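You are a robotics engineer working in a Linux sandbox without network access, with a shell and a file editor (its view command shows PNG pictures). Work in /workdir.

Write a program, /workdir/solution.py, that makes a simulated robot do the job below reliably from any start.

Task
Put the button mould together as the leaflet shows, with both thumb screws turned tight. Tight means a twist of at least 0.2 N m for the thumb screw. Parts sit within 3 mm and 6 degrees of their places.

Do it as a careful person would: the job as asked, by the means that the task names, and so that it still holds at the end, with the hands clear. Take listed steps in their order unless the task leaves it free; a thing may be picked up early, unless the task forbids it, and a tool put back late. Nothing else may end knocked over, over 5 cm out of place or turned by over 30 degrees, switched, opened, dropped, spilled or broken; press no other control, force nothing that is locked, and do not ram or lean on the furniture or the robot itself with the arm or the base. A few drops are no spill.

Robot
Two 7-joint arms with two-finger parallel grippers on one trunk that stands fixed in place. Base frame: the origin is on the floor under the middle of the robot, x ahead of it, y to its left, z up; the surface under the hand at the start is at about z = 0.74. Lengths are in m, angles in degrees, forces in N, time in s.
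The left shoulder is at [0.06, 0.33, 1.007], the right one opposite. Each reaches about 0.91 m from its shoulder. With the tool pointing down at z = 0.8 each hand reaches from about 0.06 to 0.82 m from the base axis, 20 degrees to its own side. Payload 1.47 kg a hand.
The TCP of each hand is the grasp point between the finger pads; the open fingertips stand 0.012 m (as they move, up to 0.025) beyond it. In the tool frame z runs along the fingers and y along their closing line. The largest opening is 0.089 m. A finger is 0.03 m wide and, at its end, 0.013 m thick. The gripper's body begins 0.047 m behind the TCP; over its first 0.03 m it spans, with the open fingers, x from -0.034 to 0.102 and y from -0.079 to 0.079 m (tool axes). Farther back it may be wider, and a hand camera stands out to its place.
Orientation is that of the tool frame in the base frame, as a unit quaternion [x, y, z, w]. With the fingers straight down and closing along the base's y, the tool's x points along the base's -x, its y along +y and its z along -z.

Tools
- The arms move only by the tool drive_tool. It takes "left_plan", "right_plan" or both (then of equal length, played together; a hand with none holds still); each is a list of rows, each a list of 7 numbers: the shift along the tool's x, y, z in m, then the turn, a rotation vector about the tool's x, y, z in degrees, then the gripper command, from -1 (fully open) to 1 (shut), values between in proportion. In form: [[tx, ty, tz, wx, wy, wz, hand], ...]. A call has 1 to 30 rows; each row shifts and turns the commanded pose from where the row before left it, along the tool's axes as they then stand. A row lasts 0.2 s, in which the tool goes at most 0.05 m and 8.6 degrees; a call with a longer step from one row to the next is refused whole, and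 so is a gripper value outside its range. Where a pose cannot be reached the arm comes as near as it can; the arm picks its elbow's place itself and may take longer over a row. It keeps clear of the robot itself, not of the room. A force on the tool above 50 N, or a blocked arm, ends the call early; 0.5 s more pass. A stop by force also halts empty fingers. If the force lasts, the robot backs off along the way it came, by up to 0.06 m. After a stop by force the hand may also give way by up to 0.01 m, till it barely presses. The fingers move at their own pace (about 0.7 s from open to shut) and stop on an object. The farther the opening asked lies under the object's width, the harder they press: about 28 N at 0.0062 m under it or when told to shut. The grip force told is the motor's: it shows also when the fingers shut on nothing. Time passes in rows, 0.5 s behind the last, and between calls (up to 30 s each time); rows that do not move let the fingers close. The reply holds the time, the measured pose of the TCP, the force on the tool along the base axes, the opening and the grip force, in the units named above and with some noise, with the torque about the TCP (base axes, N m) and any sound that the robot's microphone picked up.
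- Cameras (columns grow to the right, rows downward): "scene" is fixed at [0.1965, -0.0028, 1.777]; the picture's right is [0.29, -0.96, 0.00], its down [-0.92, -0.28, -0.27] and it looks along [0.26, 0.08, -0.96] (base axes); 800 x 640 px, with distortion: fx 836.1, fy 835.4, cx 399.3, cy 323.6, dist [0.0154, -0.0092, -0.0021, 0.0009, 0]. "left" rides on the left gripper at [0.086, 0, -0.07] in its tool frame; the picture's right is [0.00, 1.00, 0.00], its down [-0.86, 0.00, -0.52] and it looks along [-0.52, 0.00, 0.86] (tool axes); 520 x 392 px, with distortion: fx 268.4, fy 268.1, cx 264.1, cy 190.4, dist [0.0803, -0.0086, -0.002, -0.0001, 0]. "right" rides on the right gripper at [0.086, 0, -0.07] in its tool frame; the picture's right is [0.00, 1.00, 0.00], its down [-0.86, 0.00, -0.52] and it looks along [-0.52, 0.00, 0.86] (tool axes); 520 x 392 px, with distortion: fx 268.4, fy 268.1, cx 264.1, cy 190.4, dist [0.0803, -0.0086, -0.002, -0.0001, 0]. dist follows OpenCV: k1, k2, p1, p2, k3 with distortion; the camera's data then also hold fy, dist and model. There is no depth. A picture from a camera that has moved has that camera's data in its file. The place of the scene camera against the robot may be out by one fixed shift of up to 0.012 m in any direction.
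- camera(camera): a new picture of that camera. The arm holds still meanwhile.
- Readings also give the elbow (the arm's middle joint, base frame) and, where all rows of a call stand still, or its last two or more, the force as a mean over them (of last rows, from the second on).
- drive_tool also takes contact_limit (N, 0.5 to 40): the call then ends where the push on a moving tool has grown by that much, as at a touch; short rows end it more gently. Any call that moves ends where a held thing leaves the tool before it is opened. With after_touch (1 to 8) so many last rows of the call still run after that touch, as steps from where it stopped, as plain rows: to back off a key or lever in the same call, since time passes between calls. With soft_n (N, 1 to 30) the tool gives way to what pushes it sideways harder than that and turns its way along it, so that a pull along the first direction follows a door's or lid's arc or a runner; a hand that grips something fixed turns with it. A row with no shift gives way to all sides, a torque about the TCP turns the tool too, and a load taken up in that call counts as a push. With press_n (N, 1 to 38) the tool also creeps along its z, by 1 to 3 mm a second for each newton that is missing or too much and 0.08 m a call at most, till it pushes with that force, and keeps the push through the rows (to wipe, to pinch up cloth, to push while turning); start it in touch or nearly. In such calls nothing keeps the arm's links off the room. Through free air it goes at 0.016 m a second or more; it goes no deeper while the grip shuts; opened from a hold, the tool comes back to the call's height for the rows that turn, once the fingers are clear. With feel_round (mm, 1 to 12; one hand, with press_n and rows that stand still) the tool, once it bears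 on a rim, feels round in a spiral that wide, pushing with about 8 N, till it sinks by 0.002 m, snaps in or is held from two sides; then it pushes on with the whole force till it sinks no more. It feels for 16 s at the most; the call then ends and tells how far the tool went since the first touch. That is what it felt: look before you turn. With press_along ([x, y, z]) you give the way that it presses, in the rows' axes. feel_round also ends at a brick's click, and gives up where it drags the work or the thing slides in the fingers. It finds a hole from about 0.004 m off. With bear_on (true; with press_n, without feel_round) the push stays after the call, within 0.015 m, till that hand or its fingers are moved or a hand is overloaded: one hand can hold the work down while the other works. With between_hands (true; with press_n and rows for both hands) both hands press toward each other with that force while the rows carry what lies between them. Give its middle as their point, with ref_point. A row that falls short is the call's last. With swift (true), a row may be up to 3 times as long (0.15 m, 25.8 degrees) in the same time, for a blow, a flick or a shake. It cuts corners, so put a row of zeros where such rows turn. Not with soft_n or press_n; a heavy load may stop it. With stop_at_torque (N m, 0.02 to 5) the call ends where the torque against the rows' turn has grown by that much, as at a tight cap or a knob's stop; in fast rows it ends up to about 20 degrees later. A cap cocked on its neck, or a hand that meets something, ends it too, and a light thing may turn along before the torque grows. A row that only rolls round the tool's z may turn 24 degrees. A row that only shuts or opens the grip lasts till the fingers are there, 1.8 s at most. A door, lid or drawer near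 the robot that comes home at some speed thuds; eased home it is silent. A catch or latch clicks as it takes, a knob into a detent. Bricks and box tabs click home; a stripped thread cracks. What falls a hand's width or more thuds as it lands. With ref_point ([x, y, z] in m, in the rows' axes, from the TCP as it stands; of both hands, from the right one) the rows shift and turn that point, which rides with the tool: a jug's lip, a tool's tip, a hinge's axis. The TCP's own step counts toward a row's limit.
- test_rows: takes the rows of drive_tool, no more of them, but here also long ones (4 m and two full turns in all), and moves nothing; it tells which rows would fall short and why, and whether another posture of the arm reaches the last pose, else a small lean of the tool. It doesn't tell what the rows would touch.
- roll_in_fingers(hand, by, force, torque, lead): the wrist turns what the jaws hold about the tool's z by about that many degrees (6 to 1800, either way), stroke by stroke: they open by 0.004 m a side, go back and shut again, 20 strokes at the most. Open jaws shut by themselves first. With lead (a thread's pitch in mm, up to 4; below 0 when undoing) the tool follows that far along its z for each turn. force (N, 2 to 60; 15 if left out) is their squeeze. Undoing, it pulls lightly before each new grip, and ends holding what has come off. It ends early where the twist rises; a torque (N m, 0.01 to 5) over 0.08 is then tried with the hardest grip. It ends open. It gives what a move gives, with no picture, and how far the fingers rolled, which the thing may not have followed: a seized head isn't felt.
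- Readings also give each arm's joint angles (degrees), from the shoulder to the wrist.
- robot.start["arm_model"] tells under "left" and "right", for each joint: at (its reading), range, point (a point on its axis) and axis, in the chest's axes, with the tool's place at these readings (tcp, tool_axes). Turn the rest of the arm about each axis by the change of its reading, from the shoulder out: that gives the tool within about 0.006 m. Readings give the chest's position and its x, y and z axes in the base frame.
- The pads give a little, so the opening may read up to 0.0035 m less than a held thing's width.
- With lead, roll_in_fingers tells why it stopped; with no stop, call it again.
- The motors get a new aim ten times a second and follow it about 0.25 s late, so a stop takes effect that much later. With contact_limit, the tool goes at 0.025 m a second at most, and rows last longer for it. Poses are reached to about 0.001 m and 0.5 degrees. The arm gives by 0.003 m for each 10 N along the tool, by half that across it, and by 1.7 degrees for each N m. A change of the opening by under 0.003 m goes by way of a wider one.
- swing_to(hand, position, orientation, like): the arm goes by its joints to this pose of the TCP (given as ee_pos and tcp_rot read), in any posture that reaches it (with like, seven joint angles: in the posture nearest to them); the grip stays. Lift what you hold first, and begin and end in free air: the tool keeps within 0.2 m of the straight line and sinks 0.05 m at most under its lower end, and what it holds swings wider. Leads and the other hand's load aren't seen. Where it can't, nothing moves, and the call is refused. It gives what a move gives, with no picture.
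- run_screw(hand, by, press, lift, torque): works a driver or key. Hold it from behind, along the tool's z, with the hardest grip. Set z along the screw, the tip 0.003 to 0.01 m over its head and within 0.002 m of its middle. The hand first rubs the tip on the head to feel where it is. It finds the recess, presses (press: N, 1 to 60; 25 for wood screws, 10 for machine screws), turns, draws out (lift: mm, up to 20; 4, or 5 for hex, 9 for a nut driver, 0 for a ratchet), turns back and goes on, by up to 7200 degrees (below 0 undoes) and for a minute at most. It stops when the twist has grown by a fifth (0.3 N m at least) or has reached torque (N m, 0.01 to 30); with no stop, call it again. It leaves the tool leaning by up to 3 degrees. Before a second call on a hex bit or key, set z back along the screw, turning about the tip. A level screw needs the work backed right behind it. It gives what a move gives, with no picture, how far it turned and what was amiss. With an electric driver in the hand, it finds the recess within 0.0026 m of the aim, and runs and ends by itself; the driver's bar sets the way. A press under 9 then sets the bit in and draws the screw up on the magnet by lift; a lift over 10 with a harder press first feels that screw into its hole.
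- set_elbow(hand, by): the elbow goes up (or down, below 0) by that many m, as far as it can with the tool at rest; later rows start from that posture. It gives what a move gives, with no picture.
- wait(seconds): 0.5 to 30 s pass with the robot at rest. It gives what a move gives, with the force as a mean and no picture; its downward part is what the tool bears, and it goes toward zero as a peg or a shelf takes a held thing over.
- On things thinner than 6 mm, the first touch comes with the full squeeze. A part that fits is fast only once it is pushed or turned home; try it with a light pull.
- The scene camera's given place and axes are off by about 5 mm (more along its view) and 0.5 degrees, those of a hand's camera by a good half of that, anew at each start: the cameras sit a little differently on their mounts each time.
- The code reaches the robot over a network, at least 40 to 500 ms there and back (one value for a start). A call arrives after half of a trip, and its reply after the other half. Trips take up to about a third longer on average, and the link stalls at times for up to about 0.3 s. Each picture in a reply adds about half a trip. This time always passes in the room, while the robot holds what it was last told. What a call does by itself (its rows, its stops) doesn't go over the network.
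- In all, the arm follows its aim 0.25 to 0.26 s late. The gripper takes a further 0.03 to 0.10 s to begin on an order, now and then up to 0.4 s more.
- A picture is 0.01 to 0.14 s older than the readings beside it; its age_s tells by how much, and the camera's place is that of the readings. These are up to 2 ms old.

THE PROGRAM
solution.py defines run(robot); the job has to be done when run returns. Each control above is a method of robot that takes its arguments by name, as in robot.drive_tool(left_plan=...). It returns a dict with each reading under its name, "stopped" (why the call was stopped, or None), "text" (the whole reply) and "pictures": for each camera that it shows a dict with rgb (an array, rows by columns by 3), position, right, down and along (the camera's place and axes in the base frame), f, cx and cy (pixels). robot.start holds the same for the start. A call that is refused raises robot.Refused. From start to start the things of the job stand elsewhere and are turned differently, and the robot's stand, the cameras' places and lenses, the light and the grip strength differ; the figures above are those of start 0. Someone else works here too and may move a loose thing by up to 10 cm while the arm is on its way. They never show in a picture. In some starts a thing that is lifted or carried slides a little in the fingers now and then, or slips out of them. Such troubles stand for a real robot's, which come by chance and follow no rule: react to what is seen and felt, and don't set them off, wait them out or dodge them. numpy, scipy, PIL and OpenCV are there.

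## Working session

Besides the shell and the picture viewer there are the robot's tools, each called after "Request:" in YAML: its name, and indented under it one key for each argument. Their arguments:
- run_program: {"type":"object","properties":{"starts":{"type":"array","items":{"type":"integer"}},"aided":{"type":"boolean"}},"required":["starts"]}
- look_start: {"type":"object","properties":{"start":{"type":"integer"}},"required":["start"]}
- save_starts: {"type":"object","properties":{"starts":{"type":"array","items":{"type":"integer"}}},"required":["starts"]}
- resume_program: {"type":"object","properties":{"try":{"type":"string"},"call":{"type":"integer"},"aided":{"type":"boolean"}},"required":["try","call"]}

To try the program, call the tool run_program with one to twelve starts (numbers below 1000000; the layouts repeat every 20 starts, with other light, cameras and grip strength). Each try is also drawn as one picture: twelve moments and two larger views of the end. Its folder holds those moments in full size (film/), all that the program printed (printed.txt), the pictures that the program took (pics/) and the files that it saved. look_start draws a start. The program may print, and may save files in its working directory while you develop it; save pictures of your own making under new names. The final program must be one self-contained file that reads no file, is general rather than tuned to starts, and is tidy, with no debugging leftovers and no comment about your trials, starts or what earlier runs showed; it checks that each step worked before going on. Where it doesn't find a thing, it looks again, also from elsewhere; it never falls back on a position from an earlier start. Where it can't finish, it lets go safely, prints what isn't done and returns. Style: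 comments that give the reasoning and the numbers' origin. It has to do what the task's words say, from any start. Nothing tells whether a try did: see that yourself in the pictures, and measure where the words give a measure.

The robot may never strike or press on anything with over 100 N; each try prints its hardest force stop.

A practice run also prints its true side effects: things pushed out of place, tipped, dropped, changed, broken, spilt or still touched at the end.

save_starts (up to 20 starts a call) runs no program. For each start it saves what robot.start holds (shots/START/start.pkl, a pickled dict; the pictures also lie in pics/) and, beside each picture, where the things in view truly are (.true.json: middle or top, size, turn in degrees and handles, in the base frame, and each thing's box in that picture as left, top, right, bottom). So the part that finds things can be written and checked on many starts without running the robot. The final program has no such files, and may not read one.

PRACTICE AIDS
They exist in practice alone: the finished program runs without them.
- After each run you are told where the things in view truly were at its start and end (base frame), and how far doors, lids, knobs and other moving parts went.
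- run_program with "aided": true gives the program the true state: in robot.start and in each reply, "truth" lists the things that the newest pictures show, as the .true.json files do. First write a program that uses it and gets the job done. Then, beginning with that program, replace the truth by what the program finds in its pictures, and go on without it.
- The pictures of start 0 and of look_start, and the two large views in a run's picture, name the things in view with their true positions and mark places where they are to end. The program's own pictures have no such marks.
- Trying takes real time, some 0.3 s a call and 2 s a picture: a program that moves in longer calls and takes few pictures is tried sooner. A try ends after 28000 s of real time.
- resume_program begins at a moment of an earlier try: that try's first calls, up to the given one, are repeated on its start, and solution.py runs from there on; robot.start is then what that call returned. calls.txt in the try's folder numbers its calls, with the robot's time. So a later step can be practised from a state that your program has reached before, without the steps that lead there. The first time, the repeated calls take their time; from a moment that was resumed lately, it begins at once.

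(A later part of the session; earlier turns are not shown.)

```bash
cd /workdir && cat src/f_view.py src/g_find.py
```

```text
# ---------------------------------------------------------------- pictures

def ramp(value, low, high):
    return np.clip((value - low) / (high - low), 0, 1)


def paint(mask, points, value):
    cv2.fillConvexPoly(mask, cv2.convexHull(np.clip(points, -4000, 4000).round().astype(np.int32)), value)


class View:
    """A hand camera's picture.

    It is placed by the hand's own readings, not by the place that comes with it: for the right
    arm the two differ by 1.5 mm, more than a hole forgives.
    """

    def __init__(self, arm, picture, other):
        self.arm, self.tool, self.lens = arm, arm.pose, picture
        self.rgb = picture["rgb"].astype(np.float32)
        self.clear = np.ones(self.rgb.shape[:2], np.uint8)      # where no hand or arm is in the way
        knuckles = [[(-PAD, .012 * side, -.085), (PAD, .07 * side, -.045)] for side in (-1, 1)]
        for box in [*hand_boxes(arm.opening, arm.opening)[2:], *np.array(knuckles)]:
            paint(self.clear, self.project(carry(self.tool, corners_of([box]))), 0)
        self.clear[-12:] = 0                                    # the gripper's body
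        cube = np.array([*product((-1, 1), repeat=3)])
        centres, radii = other.balls(other.joints[None])
        hand = [carry(other.pose, corners_of([box])) for box in hand_boxes(0, WIDEST)]
        self.clear &= 1 - self.shadow([*(centres[0, :, None] + radii[:, None, None] * cube), *hand])
        self.clear = cv2.erode(self.clear, np.ones((7, 7)))
        self.cues = self.colour_cues()

    def tone(self, thing, lying):
        """An image in which the thing is brighter than all around it, if there is one.

        A spring's coils are full of edges and its outline is lost in its shadow, but it is bluer
        than anything else. On a lying pin, the highlight is a stronger edge than the outline.
        """
        red, green, blue = np.moveaxis(self.rgb, -1, 0)
        if thing == SPRING:
            return 80 * np.log((blue + 6) / (green + 6))
        if thing == PIN and lying:
            return 40 * np.log((red + 6) / (blue + 6))
        return red if isinstance(thing, Block) else None

    def colour_cues(self):
        """Maps from 0 to 1 of each material.

        In logs of red and of blue over green, the mat reads (-0.72, -0.4), grey (0.05, -0.1),
        copper (0.58, -0.67), brass (0.3, -0.9) and the springs (-0.36, 0.37); the light and the
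        camera move these by up to 0.1. Brightness is taken against the mat's. A black screw has
        less than a fifth of the mat's excess of green, which falls in shade but not in a sheen.
        """
        smooth = cv2.GaussianBlur(self.rgb, (0, 0), .7)
        red, green, blue = np.moveaxis(np.log(smooth + 6), -1, 0)
        warm, cool = red - green, blue - green
        mat = self.clear & (warm <= np.percentile(warm[self.clear > 0], 15))
        bright, excess = green - np.median(green[mat > 0]), smooth @ (-.5, 1, -.5)
        excess /= max(np.median(excess[mat > 0]), 1) * np.exp(bright.clip(-1, 0))
        plain = np.minimum(ramp(cool, .15, 0), ramp(warm - cool, .65, .45))
        return {"mat": np.minimum(ramp(warm, -.3, -.42), plain),
                "pale": np.minimum(ramp(bright, -.5, .05), ramp(warm, -.22, -.05)),
                "copper": ramp(warm - cool, .45, .75),
                "blue": ramp(cool, 0, .18),
                "black": np.minimum.reduce([plain, ramp(excess, .4, .15), ramp(bright, .25, -.15)])}

    def place(self, mount=None):
        return self.tool @ self.arm.camera @ nudge(self.arm.mount if mount is None else mount)

    def project(self, points, mount=None):
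        """Pixels (column, row) of points in the base frame; OpenCV's lens model."""
        place = self.place(mount)
        x, y, z = np.moveaxis((points - place[:3, 3]) @ place[:3, :3], -1, 0)
        x, y = x / np.maximum(z, 1e-4), y / np.maximum(z, 1e-4)
        k1, k2, p1, p2, k3 = self.lens["dist"]
        r2 = np.minimum(x * x + y * y, 2.5)             # beyond the picture's corners it would fold
        radial = 1 + r2 * (k1 + r2 * (k2 + r2 * k3))
        xy, xx, yy = np.clip(x * y, -2, 2), np.minimum(x * x, 2), np.minimum(y * y, 2)
        return np.stack([self.lens["f"] * (x * radial + 2 * p1 * xy + p2 * (r2 + 2 * xx)) + self.lens["cx"],
                         self.lens["fy"] * (y * radial + 2 * p2 * xy + p1 * (r2 + 2 * yy)) + self.lens["cy"]],
                        -1)

    def sample(self, image, pixels):
        """An image's values at pixels in a two-dimensional array; 0 outside the picture."""
        return cv2.remap(image.astype(np.float32), np.clip(pixels, -9, 999).astype(np.float32), None,
                         cv2.INTER_LINEAR)

    def sees(self, points):
        return self.sample(self.clear, self.project(points)[None])[0] > .99

    def shadow(self, shapes):
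        """A mask of where these convex clouds of points stand in the picture."""
        mask = np.zeros_like(self.clear)
        for points in shapes:
            if (carry(inverse(self.place()), points)[:, 2] > .02).all():
                paint(mask, self.project(points), 1)
        return mask

    def past(self, shapes, point=None):
        """The same view, blind where these shapes stand; with a point, only those nearer than it."""
        view, eye = copy(self), self.place()[:3, 3]
        shapes = [shape for shape in shapes if point is None or apart(eye, shape.mean(0)) < apart(eye, point)]
        view.clear = self.clear & (1 - self.shadow(shapes))
        return view


# ---------------------------------------------------------------- finding things roughly

class Chart:
    """One cue on a level plane, put together from several views. Rows run along x, columns along y."""

    def __init__(self, views, cue, height, window, step, hidden=()):
        self.step = step
        xs, ys = (np.arange(a, b, step) for a, b in zip(*window))
        self.grid = np.stack(np.meshgrid(xs, ys, [BENCH + height], indexing="ij"), -1)[:, :, 0]
        total, seen, self.most = np.zeros((3, len(xs), len(ys)), np.float32)
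        for view in views:
            pixels = view.project(self.grid)
            # Steep views count most: in them a tall thing covers little but its own place.
            steep = unit(view.place()[:3, 3] - self.grid)[..., 2]
            weight = view.sample(view.clear > view.shadow(hidden), pixels) * (steep > .45) * steep ** 6
            values = view.sample(view.cues[cue], pixels)
            if cue == "copper":         # a flat top may glare white; the other views then decide
                weight *= view.sample(view.rgb[..., 1] < .8 * view.rgb[..., 1].max(), pixels)
            total += weight * values
            seen += weight
            self.most = np.maximum(self.most, values * (weight > 0))
        self.values = total / np.maximum(seen, 1e-6)

    def match(self, pattern, reach, angles, count):
        """The best places of a pattern, a function of x and y in its own frame: (score, pose)."""
        ticks = self.step * np.arange(-int(reach / self.step), int(reach / self.step) + 1)
        x, y = np.meshgrid(ticks, ticks, indexing="ij")
        best, turned = np.full(self.values.shape, -9.), np.zeros(self.values.shape)
        for angle in angles:
            c, s = np.cos(np.radians(angle)), np.sin(np.radians(angle))
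            score = cv2.filter2D(self.values, -1, pattern(c * x + s * y, c * y - s * x).astype(np.float32),
                                 borderType=cv2.BORDER_CONSTANT)
            turned[score > best] = angle
            best = np.maximum(best, score)
        found = []
        for _ in range(count):
            peak = np.unravel_index(best.argmax(), best.shape)
            found.append((best[peak], shift(self.grid[peak]) @ turn(Z, turned[peak])))
            best[np.linalg.norm(self.grid - self.grid[peak], axis=2) < max(.018, reach / 2)] = -9
        return found


def share(region):
    return region / max(region.sum(), 1)


def block_pattern(block):
    """Scores 1 for a pale face with dark holes and a dark margin."""
    def pattern(x, y):
        beyond = np.maximum(abs(x) - block.half[0], abs(y) - block.half[1])
        holes = np.any([np.hypot(x - a, y - b) < radius for a, b, radius in block.holes], axis=0)
        weight = min(.5, 6 * holes.sum() / (beyond < 0).sum())
        return (share((beyond < 0) & ~holes) - weight * share(holes)
                - (1 - weight) * share((beyond > 0) & (beyond < .012)))
    return pattern


def leaflet_pattern(x, y):
    """The lowest 3 cm of the leaflet, with bare mat before and beside it."""
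    sheet = (x > 0) & (x < .03) & (abs(y) < LEAFLET_HALF)
    before = (x < 0) & (x > -.02) & (abs(y) < LEAFLET_HALF)
    beside = (x > 0) & (x < .02) & (abs(y) > LEAFLET_HALF) & (abs(y) < LEAFLET_HALF + .04)
    return share(sheet) - .8 * share(before) - .2 * share(beside)


def standing_pattern(kind):
    def pattern(x, y):
        beyond = np.hypot(x, y) - kind.radius(kind.face)
        return share(beyond < 0) - .7 * share((beyond > .002) & (beyond < .008))
    return pattern


def lying_pattern(kind):
    def pattern(x, y):
        beyond = np.maximum(abs(y) - kind.radius(x + kind.length / 2), abs(x) - kind.length / 2)
        return share(beyond < 0) - share((beyond > .002) & (beyond < .008))
    return pattern


def lying_pose(kind, middle):
    """The pose of a part that lies with its middle at this place and its top toward the place's x.

    It rests on its widest ring and, if it is top-heavy like a screw, on its foot.
    """
    widest = max(kind.profile, key=lambda ring: ring[1])
    rise = np.arctan2(widest[1] - kind.radius(.001), widest[0]) if kind == SCREW else 0
    axis = np.cos(rise) * middle[:3, 0] + np.sin(rise) * Z
    level = BENCH + widest[1] * np.cos(rise) + (kind.length / 2 - widest[0]) * np.sin(rise)
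    return along(np.append(middle[:2, 3], level) - kind.length / 2 * axis, axis)


# ---------------------------------------------------------------- measuring by edges

def circle(count):
    """Points on a unit circle, and its tangents there."""
    angles = np.linspace(0, 2 * np.pi, count, endpoint=False)
    points = np.column_stack([np.cos(angles), np.sin(angles), 0 * angles])
    return points, np.cross(Z, points)


def block_outline(block, rim):
    """Points on the edges of a block's face, and tangents that have the face on their right."""
    points, tangents = [], []
    for x, y, radius in block.holes:
        ring, tangent = circle(int(12 + 1500 * radius))
        points.append((x, y, 0) + radius * ring)
        tangents.append(tangent)
    corners = np.array([(1, 1, 0), (1, -1, 0), (-1, -1, 0), (-1, 1, 0), (1, 1, 0)]) * (*block.half, 0)
    for a, b in zip(corners, corners[1:]) if rim else ():
        points.append(np.linspace(a, b, int(np.linalg.norm(b - a) / .005))[1:-1])
        tangents.append(np.tile(unit(b - a), (len(points[-1]), 1)))
    return np.vstack(points), np.vstack(tangents)


def part_shapes(kind, pose):
    """A part as a row of convex pieces."""
    hoops = carry(pose, rings(kind, 24))
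    return [np.vstack(pair) for pair in zip(hoops, hoops[1:])]


def part_outline(kind, pose, view, floor):
    """Points on a round part's outline above the floor, and tangents that have it on their right."""
    eye = carry(inverse(pose), view.place()[None, :3, 3])[0]
    heights = np.arange(.0015, kind.length - .001, .002)
    radii = kind.radius(heights)
    slopes = (kind.radius(heights + .0005) - kind.radius(heights - .0005)) / .001
    grazing = (radii + slopes * (eye[2] - heights)) / np.hypot(*eye[:2])    # cosine of the flank's angle
    flank = (abs(slopes) < .6) & (abs(grazing) < .95)
    points, tangents, faces = [], [], []
    for side in (-1, 1):
        angles = np.arctan2(eye[1], eye[0]) + side * np.arccos(grazing[flank])
        outward = np.column_stack([np.cos(angles), np.sin(angles), 0 * angles])
        points.append(radii[flank, None] * outward + heights[flank, None] * Z)
        tangents.append(slopes[flank, None] * outward + Z)
        faces.append(np.zeros(len(angles), bool))
    for height in kind.rims:
        ring, tangent = circle(int(16 + 1800 * kind.radius(height)))
        points.append(kind.radius(height) * ring + height * Z)
        tangents.append(tangent)
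        # The rim of an end that faces the camera shows all round.
        faces.append(np.full(len(ring), kind != SPRING and height == kind.face and eye[2] > height + .01))
    points, tangents, faces = map(np.concatenate, (points, tangents, faces))
    placed = carry(pose, points)
    pixels, normals = across(view, placed, tangents @ pose[:3, :3].T)
    beside = view.sample(view.shadow(part_shapes(kind, pose)), pixels + 1.6 * np.array([normals, -normals]))
    keep = (faces | (beside.min(0) < .5)) & (placed[:, 2] > floor)
    tangents[beside[0] < beside[1]] *= -1
    return points[keep], tangents[keep]


def across(view, points, tangents):
    """The pixels of points on an edge, and the unit directions across it in the picture."""
    pixels = view.project(points)
    way = unit(view.project(points + 1e-4 * tangents) - pixels + 1e-9)
    return pixels, np.column_stack([-way[:, 1], way[:, 0]])


def edges_near(view, pixels, normals, reach, tone):
    """How far along each normal the strongest edge lies, to a fraction of a pixel; and if one does.

    The tone must grow along the normal; without one, any change of colour counts.
    """
    steps = np.arange(-reach - 2, reach + 2.01, .25)
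    image = view.rgb if tone is None else tone
    lines = view.sample(image, pixels[:, None] + steps[:, None] * normals[:, None])
    slopes = 4 * gaussian_filter1d(lines, 3, axis=1, order=1)[:, 7:-7]
    if tone is None:
        slopes, lines = np.linalg.norm(slopes, axis=2) / np.sqrt(3), lines.mean(2)
    steps = steps[7:-7]
    before, middle, after = slopes[:, :-2], slopes[:, 1:-1], slopes[:, 2:]
    peaks = np.where((middle >= before) & (middle > after), middle, 0)
    pick = np.arange(len(pixels)), (peaks * np.exp(-.7 * (steps[1:-1] / reach) ** 2)).argmax(1)
    bend = np.minimum(before[pick] - 2 * middle[pick] + after[pick], -1e-6)
    offsets = steps[1:-1][pick[1]] + .25 * np.clip(.5 * (before[pick] - after[pick]) / bend, -1, 1)
    return offsets, peaks[pick] > 1.2 + .02 * abs(lines).mean(1)      # the grain stays under this


SLIDE, SLIDE_AND_TURN, STAND_FREE = np.eye(6)[:2], np.eye(6)[[0, 1, 5]], np.eye(6)[[0, 1, 2, 5]]


def fit(views, thing, pose, freedoms, doubt, floor=0., calibrate=False):
    """Moves a thing's pose until its edges lie on those in the pictures.

    `freedoms` are rows of shifts and turns in the base's axes, and `doubt` is how far off the
    pose may be. With `calibrate`, the camera's place on the hand is fitted too. Gives the pose and
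    the share of its edges that were found within a pixel.
    """
    flat, arm = isinstance(thing, Block), views[0].arm
    middle = shift(pose[:3, 3] + (0 if flat else thing.length / 2 * pose[:3, 2]))
    count, first = len(freedoms), pose

    def moved(x):
        return middle @ nudge(x[:count] @ freedoms) @ inverse(middle) @ first

    def marks(pose, doubt):
        for view in views:
            points, tangents = (block_outline(thing, not calibrate) if flat
                                else part_outline(thing, pose, view, floor))
            seen = view.sees(carry(pose, points)) if len(points) else []
            if np.sum(seen) > 8:
                pixels, normals = across(view, carry(pose, points[seen]), tangents[seen] @ pose[:3, :3].T)
                reach = max(1.5, doubt * view.lens["f"] / np.linalg.norm(view.place()[:3, 3] - middle[:3, 3]))
                tone = view.tone(thing, lean_of(pose) > 25)
                offsets, found = edges_near(view, pixels, normals, reach, tone)
                if tone is not None and found.any():    # a bright thing blooms by up to a pixel all round
                    offsets -= np.clip(np.median(offsets[found]), -1, 1)
                yield view, points[seen], pixels + offsets[:, None] * normals, normals, found, offsets, reach

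    def misfit(x, marked):
        errors = [((view.project(carry(moved(x), points), x[count:] if calibrate else None) - edges)
                   * normals).sum(1)[found] / max(.3, reach / 4)
                  for view, points, edges, normals, found, _, reach in marked]
        return np.concatenate([*errors, x / .01])       # what the edges leave open stays as it was

    x = np.zeros(count + 6 * calibrate)
    if calibrate:
        x[count:] = arm.mount
    for share_of_doubt in (1, .6, .35, .2, .1):
        x = least_squares(misfit, x, args=([*marks(moved(x), doubt * share_of_doubt)],), loss="cauchy",
                          x_scale=1e-3, max_nfev=12).x
        if calibrate:
            arm.mount = x[count:]
    hits = [found & (abs(offsets) < 1) for *_, found, offsets, _ in marks(moved(x), 0)]
    return moved(x), np.concatenate(hits).mean() if hits else 0.


# ---------------------------------------------------------------- finding the things

REACHABLE = ((.1, -.62), (.98, .68))    # the corners of what both hands can reach


def steepest(views, point, count=3):
    """The views that show a point most nearly from above."""
    showing = [view for view in views if view.sees(point[None])[0]]
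    return sorted(showing, key=lambda view: -unit(view.place()[:3, 3] - point)[2])[:count]


def brightness(views, points):
    return np.mean([view.sample(view.rgb[..., 0], view.project(points)[None])[0] for view in views], 0)


def find_limits(room, views):
    """Finds the leaflet and the mat's ends: the bench's edge, the wall and the next workplace."""
    chart = Chart(views, "mat", 0, REACHABLE, .003)
    mat, xs, ys = chart.most > .5, chart.grid[:, 0, 0], chart.grid[0, :, 1]
    rows = mat.mean(1) > .2
    front = xs[rows.argmax()]
    columns = mat[(xs > front + .03) & (xs < front + .35)].mean(0) > .6
    if not (rows.any() and columns.any()):
        return False
    room.front, room.neighbour, room.wall = front, ys[columns].min(), ys[columns].max()
    chart = Chart(views, "pale", 0, room.window, .004)
    (score, pose), = chart.match(leaflet_pattern, LEAFLET_HALF + .05, range(-40, 41), 1)
    note("limits", room.front, room.neighbour, room.wall, pose[:2, 3], score)  # DEV
    room.leaflet = pose if score > .6 else None
    return score > .6


def find_block(room, views, block):
    """Puts a block into the room, if the views show it."""
    room.blocks.pop(block, None)
    chart = Chart(views, "pale", block.top, room.window, .002, room.shapes(parts=False))
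    best, most = None, .6
    for _, guess in chart.match(block_pattern(block), np.hypot(*block.half) + .012,
                                range(0, 360 if block is RACK else 180, 4), 3):
        above = steepest(views, guess[:3, 3], 1)
        if above and room.floor_at(guess[:3, 3]) == BENCH:
            # With its height left free, the fit forgives a camera that is not yet calibrated.
            pose, score = fit(above, block, guess, STAND_FREE, .008)
            if score > most and abs(pose[2, 3] - guess[2, 3]) < (.02 if block is PLATE else .012):
                best, most = shift((guess[2, 3] - pose[2, 3]) * Z) @ pose, score
    if best is None:
        return
    above = steepest(views, best[:3, 3], 2)
    if block in (BASE, PLATE):          # their ends differ only by the pin's hole, which shows dark
        (x, y), = PIN_HOLES
        hole, opposite = brightness(above[:1], carry(best, np.array([(x, y, 0), (-x, -y, 0)])))
        best = best @ turn(Z, 180 * (hole > opposite))
    room.blocks[block], _ = fit(above, block, best, SLIDE_AND_TURN, .003)
    if block is PLATE and len(room.rest):
        # It may have come off its rest. Views from afar tell its slope to 0.5 degrees, its height to 2 mm.
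        pose, score = fit(steepest(views, best[:3, 3]), block, room.blocks[block], np.eye(6), .008)
        if score > .8 and (lean_of(pose) > 2 or abs(pose[2, 3] - best[2, 3]) > .005):
            room.blocks[block] = pose


def measure(room, views, part, doubt):
    """The part as the views show it near where it is thought to be."""
    pose, score = fit(views, part.kind, part.pose, SLIDE if part.stands else SLIDE_AND_TURN, doubt,
                      room.floor_at(np.array([part.at(0), part.at(part.kind.length)])).min() + .001)
    return Part(part.kind, pose, score)


def confirm(room, views, guess, free=False):
    """Measures a guess, on its floor or `free` in space.

    Shadows draw a fallen part's guess aside, so a doubtful fit is jolted and tried again.
    """
    def refit(pose):
        if free:
            return Part(guess.kind, *fit(views, guess.kind, pose, np.eye(6), .004, BENCH))
        return measure(room, views, Part(guess.kind, pose), .004)

    middle = shift(guess.kind.length / 2 * Z)
    jolts = [shift(.005 * way) for way in (Y, -Y, Z, -Z)]
    jolts += [middle @ turn(Y, pitch) @ inverse(middle) for pitch in (-10, 10) if free]
    first = best = refit(guess.pose)
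    for _ in range(1 + free):
        if not guess.stands and .4 < best.score < .7:
            best = max([best, *(refit(best.pose @ jolt) for jolt in jolts)], key=lambda part: part.score)
    return best if best.score > .7 else first


def guesses(room, views, kind, standing, window):
    """Parts that the colours suggest, standing or lying on the bench."""
    height = kind.face if standing else kind.width / 2
    hidden = [shape for shape in room.shapes() if not BENCH < shape[:, 2].max() < BENCH + height]
    chart = Chart(views, kind.cue, height, window, .002, hidden)
    if standing:
        places = chart.match(standing_pattern(kind), .024, [0], kind.count + 5)
    else:
        places = chart.match(lying_pattern(kind), kind.length / 2 + .012, range(0, 360, 8), kind.count + 5)
    places = [place for score, place in places if score > .2 and room.floor_at(place[:3, 3]) == BENCH]
    if standing:
        return [Part(kind, shift((*place[:2, 3], BENCH))) for place in places]
    flips = (0, 45, 90, 135) if kind is SPRING else (0, 180)    # from above, a lying spring is a square
    return [Part(kind, lying_pose(kind, place @ turn(Z, flip))) for place in places for flip in flips]


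def homes(room, kind):
    """The pillars come in their rack, and the pin in its block."""
    block, places = {PILLAR: (RACK, RACK_PLACES), PIN: (STAND, ((0, 0),))}.get(kind, (None, ()))
    return [Part(kind, room.blocks[block] @ shift((*place, -block.top))) for place in places
            if block in room.blocks]
```

```bash
cd /workdir && cat src/h_stray.py src/i_hands.py src/j_survey.py
```

```text
# ---------------------------------------------------------------- finding a stray
# A part that slips may end on top of a block or leaning on one, in any direction.

STRAY = .12                     # how far round a spot close views show the bench well


def clearance(room, kind, middles, axes, samples=12):
    """For each of many poses, how high a part's underside is over the bench and the blocks."""
    heights = np.linspace(.001, kind.length, samples)
    under = unit(axes * axes[:, 2:] - Z + 1e-9)
    points = (middles[:, None] + (heights - kind.length / 2)[:, None] * axes[:, None]
              + kind.radius(heights)[:, None] * under[:, None])
    return (points[..., 2] - room.floor_at(points)).min(1)


def settled(room, part):
    """The part in the lowest pose near by in which it rests on the bench or the blocks, if there is one.

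    That tells its height and slope better than pictures taken from above.
    """
    axes = np.array([(part.pose @ turn(Y, pitch))[:3, 2] for pitch in np.arange(-20, 20.1, .25)])
    gaps = clearance(room, part.kind, np.tile(part.middle, (len(axes), 1)), axes, 80)
    best = gaps.argmax()
    if not -.01 < gaps[best] < .004 or best in (0, len(axes) - 1):
        return part
    foot = part.middle - gaps[best] * Z - part.kind.length / 2 * axes[best]
    return replace(part, pose=along(foot, axes[best]))


def traces(room, view, kind):
    """An image of what hints at a part of this kind.

    For most kinds that is their colour. A pillar mirrors whatever is round it, but its flanks and
    its reflections all run along it: its image holds the direction of the edges, as complex numbers
    with the angle doubled.
    """
    faces = view.shadow([carry(pose, np.array([*product((-1, 1), (-1, 1), [0])]) * (*block.half, 0))
                         for block, pose in room.blocks.items()])
    if kind is not PILLAR:
        sides = (view.shadow(room.solids()) > faces) & (kind is SCREW)       # they are as dark as a screw
        return gaussian_filter(view.cues[kind.cue] * (view.clear > sides), 1)
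    (x0, y0), (x1, y1) = room.window
    mat = np.array([*product(np.linspace(x0 + .012, x1, 30), np.linspace(y0, y1, 30), [BENCH])])
    mat = view.shadow([mat[carry(inverse(view.place()), mat)[:, 2] > .03]])
    plain = binary_erosion(mat > view.shadow(room.shapes(parts=False))) | binary_erosion(faces)
    logs = np.log(view.rgb + 6)
    slopes = (cv2.Sobel(logs, -1, 1, 0) + 1j * cv2.Sobel(logs, -1, 0, 1)) / 8
    edges = (slopes ** 2).mean(2) / ((abs(slopes) ** 2).mean(2) + .02 ** 2)     # smudges stay under 0.02
    return gaussian_filter(edges * binary_erosion(plain & view.clear, np.ones((5, 5))), 1.2)


def likeness(view, image, kind, middles, axes):
    """For each of many poses, how well a part there explains a view's traces, and how much of it shows."""
    shares = np.linspace(.04, .96, 10)
    radii = kind.radius(shares * kind.length)
    foot, top = (view.project(middles + k * kind.length * axes) @ (1, 1j) for k in (-.5, .5))
    normals = 1j * np.exp(1j * np.angle(top - foot))
    scale = view.lens["f"] / carry(inverse(view.place()), middles)[:, 2]
    image = np.pad(image, 1)            # pixels are complex numbers here; beyond the picture all is 0
    axis = foot[:, None] + shares * (top - foot)[:, None] + 1.5 + 1.5j

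    def beside(offsets, image=image):
        pixels = axis + (normals * scale)[:, None] * offsets
        return image[pixels.imag.clip(0, len(image) - 1).astype(int),
                     pixels.real.clip(0, len(image[0]) - 1).astype(int)].mean(1)

    if kind is PILLAR:      # both flanks must show
        flanks = [(beside(side * radii) / normals ** 2).real.clip(0) for side in (-1, 1)]
        return np.sqrt(np.prod(flanks, 0)), np.ones(len(axes))
    contrasts = [beside(.6 * side * radii) - beside(side * (radii + .003)) for side in (-1, 1)]
    return np.mean(contrasts, 0), beside(0, np.pad(view.clear, 1))


def by_its_grooves(views, part):
    """A pillar turned and slid so that its two grooves lie on dark rings in the pictures, if they do."""
    heights, slides = np.arange(-.012, PILLAR.length + .012, .00025), np.arange(-.009, .009, .00025)
    found = []
    for pose in (part.pose, part.reversed):
        darkness = 0
        for view in views:
            toward = unit(carry(inverse(pose), view.place()[None, :3, 3]) * (1, 1, 0))
            facing = np.array([carry(turn(Z, angle), toward) for angle in range(-40, 41, 10)])
            pixels = view.project(carry(pose, PILLAR.width / 2 * facing + heights[:, None] * Z))
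            lines = np.log(view.sample(view.rgb[..., 1], pixels) + 6)
            darkness += gaussian_filter1d(lines.mean(0), 3, order=2)
        both = np.min([np.interp(groove + slides, heights, darkness) for groove in GROOVES], 0)
        found.append((both.max(), pose @ shift(slides[both.argmax()] * Z)))
    depth, pose = max(found, key=lambda pair: pair[0])
    note("grooves", [round(1000 * float(f[0]), 1) for f in found])  # DEV
    return Part(PILLAR, pose) if depth > .004 else None     # grooves give 0.005 to 0.045


def upright_poses(room, kind, spot, scores):
    """Middles and axes of a part standing on the bench or a block, at every mm round a spot."""
    ticks = np.arange(-STRAY, STRAY, .001)
    middles = np.append(spot, 0) + np.stack(np.meshgrid(ticks, ticks, [0]), -1).reshape(-1, 3)
    middles[:, 2] = room.floor_at(middles) + kind.length / 2
    axes = np.tile(Z, (len(middles), 1))
    return middles, axes, scores(middles, axes)


def tilted_poses(room, kind, spot, scores):
    """Poses drawn at random and let down on what is under them; the best are improved step by step."""
    # A pose is found from about 4 mm and 6 degrees off, so this many draws hit each a few times.
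    count, dice = 200000, np.random.default_rng(0)
    middles = np.append(spot, BENCH) + dice.uniform(-STRAY, STRAY, (count, 3)) * (1, 1, 0)
    axes = dice.normal(size=(count, 3))
    axes[:, 2] *= dice.choice((0, .7, 3), count, p=(.35, .55, .1))      # lying, leaning, steep
    axes = unit(axes)
    middles[:, 2] -= clearance(room, kind, middles, axes)
    best = np.argsort(-scores(middles, axes))[:400]
    middles, axes = middles[best], axes[best]
    for spread in (.004, .003, .003, .002, .002, .001, .001, .0005):
        slide, swivel = dice.normal(0, spread, (2, 30, *middles.shape)) * (np.arange(30) > 0)[:, None, None]
        middles, axes = (middles + slide).reshape(-1, 3), unit(axes + 20 * swivel).reshape(-1, 3)
        afloat = (abs(clearance(room, kind, middles, axes)) - .001).clip(0, .02)
        worth = (scores(middles, axes) - 10 * afloat).reshape(30, -1)
        best = worth.argmax(0) * len(best) + np.arange(len(best))
        middles, axes, worth = middles[best], axes[best], worth.max(0)
    return middles, axes, worth


def by_its_edges(room, views, guess, upright):
    """A guess made exact; or None, if it is a pillar that shows no grooves."""
    kind = guess.kind
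    if upright:         # a spring is as long as it is wide, so only its edges tell if it has fallen over
        floor = shift((guess.pose[2, 3] - BENCH) * Z)
        fallen = [Part(kind, floor @ lying_pose(kind, guess.pose @ turn(Z, yaw)))
                  for yaw in range(0, 180, 30) if kind is SPRING]
        return max((measure(room, views, part, .004) for part in (guess, *fallen)),
                   key=lambda part: part.score)
    if kind is PILLAR:
        part = by_its_grooves(views, settled(room, guess))
        return part and measure(room, views, settled(room, part), .002)
    ways = (guess,) if guess.stands else (guess, Part(kind, guess.reversed))
    free = max((confirm(room, views, way, free=True) for way in ways), key=lambda part: part.score)
    part = measure(room, views, settled(room, free), .002)
    # It may lean on a block's side, but it cannot be sunk in what it lies on.
    sunk = clearance(room, kind, free.middle[None], free.pose[None, :3, 2]) < -.002
    return part if sunk or part.score > free.score - .1 else free


def strays(room, views, kind, spot):
    """The parts of a kind that close views show round a spot, in whatever pose."""
    known = [carry(part.pose, skin(part.kind)) for part in room.loose + room.fitted]
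    known += [carry(pose, EYE) for block, pose in room.blocks.items() if block is PLATE]
    images = [(view, traces(room, view, kind)) for view in (view.past(known) for view in views)]

    def scores(middles, axes):
        # A place takes more than one view to tell; and the wood round the mat is coloured like brass.
        total, shown = np.sum([likeness(*image, kind, middles, axes) for image in images], 0)
        return total / np.maximum(shown, 1.3) * (middles[:, :2] > np.add(room.window[0], .005)).all(1)

    for poses in (upright_poses, tilted_poses):
        middles, axes, worth = poses(room, kind, spot, scores)
        for _ in range(5):
            best = worth.argmax()
            # A coloured part's likeness is 0.65 or more, and that of the base's brass nipples under 0.5.
            if worth[best] < (.2 if kind is PILLAR else .55):
                break
            axis = axes[best] * (1 if axes[best, 2] > 0 else -1)
            guess = Part(kind, along(middles[best] - kind.length / 2 * axis, axis))
            note("stray", kind.name, poses.__name__, round(float(worth[best]), 2), np.round(guess.middle * 1000).tolist(), round(lean_of(guess.pose)))  # DEV
            before = known + [solid for solid in room.solids() if solid[:, 2].max() > guess.middle[2] + .005]
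            part = by_its_edges(room, [view.past(before, guess.middle) for view in views], guess,
                                poses is upright_poses)
            note("  ->", part and (round(float(part.score), 2), round(lean_of(part.pose))))  # DEV
            # A lying pillar's edges are faint, but its grooves have vouched for it.
            if part and part.score > (.35 if kind is PILLAR and not part.stands else .6):
                # A spring's colour says nothing about the way it lies.
                yield replace(part, score=part.score + worth[best] * (kind is not SPRING))
            else:
                room.leads.append(replace(guess, score=worth[best]))
            worth[(np.linalg.norm(middles - middles[best], axis=1) < .012) & (abs(axes @ axis) > .95)] = -9


def overlap(a, b):
    along_a, along_b = (np.linspace(part.at(.004), part.at(part.kind.length - .004), 12) for part in (a, b))
    return np.linalg.norm(along_a[:, None] - along_b, axis=2).min() < .008


def find_parts(room, views, window, close=False):
    """Replaces what is known of the loose parts in a window by what the views show.

    True parts show 0.7 or more of their edges and chance fits up to 0.5. A pillar may show only 0.5,
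    and its empty hole up to 0.45; such weak finds count only if nothing better turns up.
    """
    def inside(part):
        return (window[0] < part.middle[:2]).all() and (part.middle[:2] < window[1]).all()

    def admit(parts):
        for part in sorted(parts, key=lambda part: -part.score):
            known = room.loose + room.fitted
            if room.missing(part.kind) and not any(overlap(part, other) for other in known):
                room.loose.append(part)

    before, room.loose = room.loose, [part for part in room.loose if not inside(part)]
    for kind in KINDS:
        # A part is sought in its home, then standing, then lying. A spring looks much the same either
        # way, so both are weighed at once. A slim part often leans, which only `strays` allows for.
        ways = {SPRING: [(True, False)], SCREW: [(False,)]}.get(kind, [(), (True,), (False,)])
        weak = []
        for stances in ways[:1] if close and kind in (PIN, PILLAR) else ways:
            if room.missing(kind):
                parts = [] if stances else homes(room, kind)
                for standing in stances:
                    parts += guesses(room, views, kind, standing, window)
                    # Beside the dark base, a screw's colour alone misleads from near by.
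                    parts += [part for part in before if close and part.kind is kind is SCREW]
                parts = [confirm(room, above, part) for part in parts
                         if inside(part) and (above := steepest(views, part.middle))]
                note(kind.name, stances, [(np.round(p.middle[:2] * 1000).tolist(), round(float(p.score), 2)) for p in parts])  # DEV
                admit(part for part in parts if part.score > (.6 if stances or close else .42))
                room.leads += [part for part in parts if stances and .4 < part.score <= .6]
                if kind is PILLAR and stances != (True,):
                    weak += [part for part in parts if part.score > .47]
        if close and room.missing(kind):
            admit(strays(room, views, kind, np.mean(window, 0)))
        admit(weak)


# ---------------------------------------------------------------- moving about

class Hands:
    """Both arms, moved only along ways that the room allows."""

    def __init__(self, robot):
        self.robot = robot
        readings = dict(robot.start)
        self.left, self.right = self.arms = [Arm(robot, readings, side) for side in ("left", "right")]
        self.room = Room(self.arms)

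    def other(self, arm):
        return self.right if arm is self.left else self.left

    def by_nearness(self, point):
        return sorted(self.arms, key=lambda arm: apart(arm.points[0], point))

    def busy_first(self):
        return sorted(self.arms, key=lambda arm: -abs(arm.joints - arm.resting).max())

    def look(self, arm):
        return View(arm, self.robot.camera(camera=arm.side)["pictures"][arm.side], self.other(arm))

    def swing(self, arm, joints, goal, halvings=3):
        """One swing. The robot may refuse a long one that it takes in pieces."""
        try:
            stopped = arm.swing(joints, goal)
        except self.robot.Refused as refusal:
            if not halvings:
                raise Trouble(f"the {arm.side} arm refused a swing: {refusal}") from None
            half = (arm.joints + joints) / 2
            self.swing(arm, half, arm.forward(half[None])[0][0], halvings - 1)
            return self.swing(arm, joints, goal, halvings - 1)
        if stopped:
            raise Trouble(f"a swing of the {arm.side} arm was stopped: {stopped}")

    def travel(self, arm, joints, goal):
        """Swings to a posture; tells whether there was a free way."""
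        route = self.room.route(arm, joints)
        if route is not None:
            for via in route[:-1]:
                self.swing(arm, via, arm.forward(via[None])[0][0])
            self.swing(arm, joints, goal)
        return route is not None

    def go(self, reach):
        """Goes to the top of a reach. One hand works at a time, while the other rests."""
        self.rest(self.other(reach.arm))
        reach.arm.tried.append(reach.joints)
        if not self.travel(reach.arm, reach.joints, reach.high):
            raise Trouble(f"the {reach.arm.side} arm has no free way")

    def go_to_any(self, arm, poses):
        """Goes to the handiest of these poses; tells whether there was one."""
        poses, outline = np.array(poses), corners_of(hand_boxes(arm.opening, arm.opening))
        found = self.room.stances(arm, poses, poses, outline, arm.joints)[:4]
        if found:
            self.rest(self.other(arm))
        return any(self.travel(arm, joints, poses[k]) for _, k, joints in found)

    def rest(self, arm):
        if abs(arm.joints - arm.resting).max() > .02:
            if not self.travel(arm, arm.resting, arm.forward(arm.resting[None])[0][0]):
                raise Trouble(f"the {arm.side} arm has no free way back")
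            arm.resting = arm.joints

    def make_room(self):
        """Draws both hands back to their own sides, above all that may stand on the bench."""
        height = BENCH + LEAFLET_HEIGHT + .06
        for arm in self.arms:
            if arm.pose[2, 3] < height - .03:
                arm.rise(height - .02 - arm.pose[2, 3])
                arm.resting = arm.joints
        for arm, spot in ((self.right, (.33, -.42, height)), (self.left, (.3, .3, height))):
            if not self.go_to_any(arm, [shift(spot) @ turn(Z, 180) @ DOWN]):
                raise Trouble(f"the {arm.side} arm cannot be drawn back")
            arm.resting = arm.joints

    def look_down(self, arm, x, y, height):
        """A picture from straight above a point, or None if the hand cannot get there."""
        for yaws in ((180,), (150, 210), (120, 240, 90, 270, 0)):
            cameras = [shift((x, y, BENCH + height)) @ turn(Z, yaw) @ DOWN @ turn(Z, 90) for yaw in yaws]
            if self.go_to_any(arm, np.array(cameras) @ inverse(arm.camera)):
                return self.look(arm)
        return None


# ---------------------------------------------------------------- taking stock

class Survey(Hands):
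    """Fills the room with what the hand cameras show."""

    HEIGHT = .43                # of the camera over the bench: the fingers then clear the leaflet
    taken_at = ()               # where the hand has last reached for a part in this step, if it has

    def views_from(self, spots):
        """Pictures from high above these spots, each by the hand on its side."""
        views = []
        for arm in self.busy_first():
            own = [spot for spot in spots if self.by_nearness(spot)[0] is arm]
            while own:
                own.sort(key=lambda spot: -apart(spot, arm.pose[:3, 3]))
                views.append(self.look_down(arm, *own.pop(), self.HEIGHT))
        return [view for view in views if view]

    def views_round(self, arm, point, height=.15, yaws=(90, 180, 270)):
        """Close pictures of a point from as many of three sides as the hand can get to."""
        views, above = [], shift((*point[:2], BENCH + height))
        for yaw in yaws:
            poses = [above @ turn(Z, yaw + more) @ DOWN for more in (0, 20, -20, 40, -40)]
            if any(self.go_to_any(arm, [pose]) for pose in poses):
                views.append(self.look(arm))
        return views

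    def close_views(self, point):
        """Close pictures of a point from at least two sides, if either hand can take them."""
        # By the wall or the leaflet there is no room for the hand, so it stands off toward the bench's middle.
        ways = [turn(Z, angle)[:3, 0] for angle in (270, 225, 180, 135, 90)]
        away = max(ways, key=lambda way: self.room.gap_to_walls(point + .1 * way))
        for height, off, arm in product((.16, .22, .33), (0, .04, .08), self.by_nearness(point)):
            if arm.aim < WIDEST:
                arm.fingers(WIDEST)
            if len(views := self.views_round(arm, point + off * away, height)) > 1:
                return views
        return []

    def look_closely(self, spot):
        """Takes stock round a spot from near by."""
        if views := self.close_views(spot):
            find_parts(self.room, views, (spot[:2] - .06, spot[:2] + .06), close=True)

    def search(self, kind):
        """Looks closely for a lost part: at the best leads, on each block, then at the leads found there."""
        room, done = self.room, []
        for blocks in ([], [*room.blocks.values()]):
            for pose in blocks:
                if room.missing(kind):
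                    self.look_closely(pose[:3, 3])
            goal = len(done) + 2
            for lead in sorted(room.leads, key=lambda lead: -lead.score):
                new = all(apart(lead.middle, spot) > .04 for spot in done)
                if room.missing(kind) and lead.kind is kind and new and len(done) < goal:
                    done.append(lead.middle)
                    self.look_closely(lead.middle)

    def explore(self):
        """Finds the bench's limits and the base, and calibrates both cameras on it."""
        room, views = self.room, []
        self.make_room()
        for spots in (product((.38, .64), (.2, -.2)), product((.3, .5, .7), (.3, .03, -.25))):
            views += self.views_from([*spots])
            if find_limits(room, views):
                find_block(room, views, BASE)
                if BASE in room.blocks:
                    break
        else:
            raise Trouble("the bench with the mould's base was not found")
        close = [view for arm in self.busy_first()
                 for view in self.calibrate(arm, [view for view in views if view.arm is arm])]
        room.blocks[BASE], score = fit(close, BASE, room.blocks[BASE], SLIDE_AND_TURN, .002)
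        note("base", room.blocks[BASE][:3, 3] * 1000, score)  # DEV
        if score < .7:
            raise Trouble("the two cameras do not agree on the base's place")

    def calibrate(self, arm, far):
        """Looks at the base from three sides, which tells the camera's error from the base's place."""
        rough, close = self.room.blocks[BASE], []
        for height, yaws in ((.15, (90, 180, 270)), (.19, (225, 135, 45))):
            close += self.views_round(arm, rough[:3, 3], height, yaws)
            arm.mount = np.zeros(6)
            base, score = fit(close + far, BASE, rough, SLIDE_AND_TURN, .008, calibrate=True)
            note("calibrated", arm.side, len(close), score, arm.mount * 1000)  # DEV
            if score > .8 and len(close) > 2:
                self.room.blocks[BASE] = base
                return close
        raise Trouble(f"the {arm.side} camera could not be calibrated on the base")

    def take_stock(self):
        """Finds all loose things afresh, from more places while any is missing."""
        room, views = self.room, []
        y, room.leads = room.blocks[BASE][1, 3], []
        for behind, beside in (((.08, .33), (.34, .09, -.22)), ((.05, .2, .45), (.38, .21, -.06, -.36))):
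            views += self.views_from([(room.front + a, y + b) for a, b in product(behind, beside)])
            for block in (RACK, STAND) if room.plate_is_on else (PLATE, RACK, STAND):
                find_block(room, views, block)
            if PLATE in room.blocks and not len(room.rest):
                room.rest = carry(room.blocks[PLATE], REST)
            find_parts(room, views, room.window)
            # Which way a fallen part lies shows only from near by. Most fall where they were taken.
            spots = [part.middle for part in room.loose if not part.stands and part.kind is not SCREW]
            room.loose = [part for part in room.loose if part.stands or part.kind is SCREW]
            for spot in [spot for spot in self.taken_at if all(apart(spot, s) > .03 for s in spots)] + spots:
                self.look_closely(spot)
            note("stock", {b.name: np.round(p[:2, 3] * 1000).tolist() for b, p in room.blocks.items()}, [room.missing(k) for k in KINDS])  # DEV
            if PLATE in room.blocks and not any(map(room.missing, KINDS)):
                return
```

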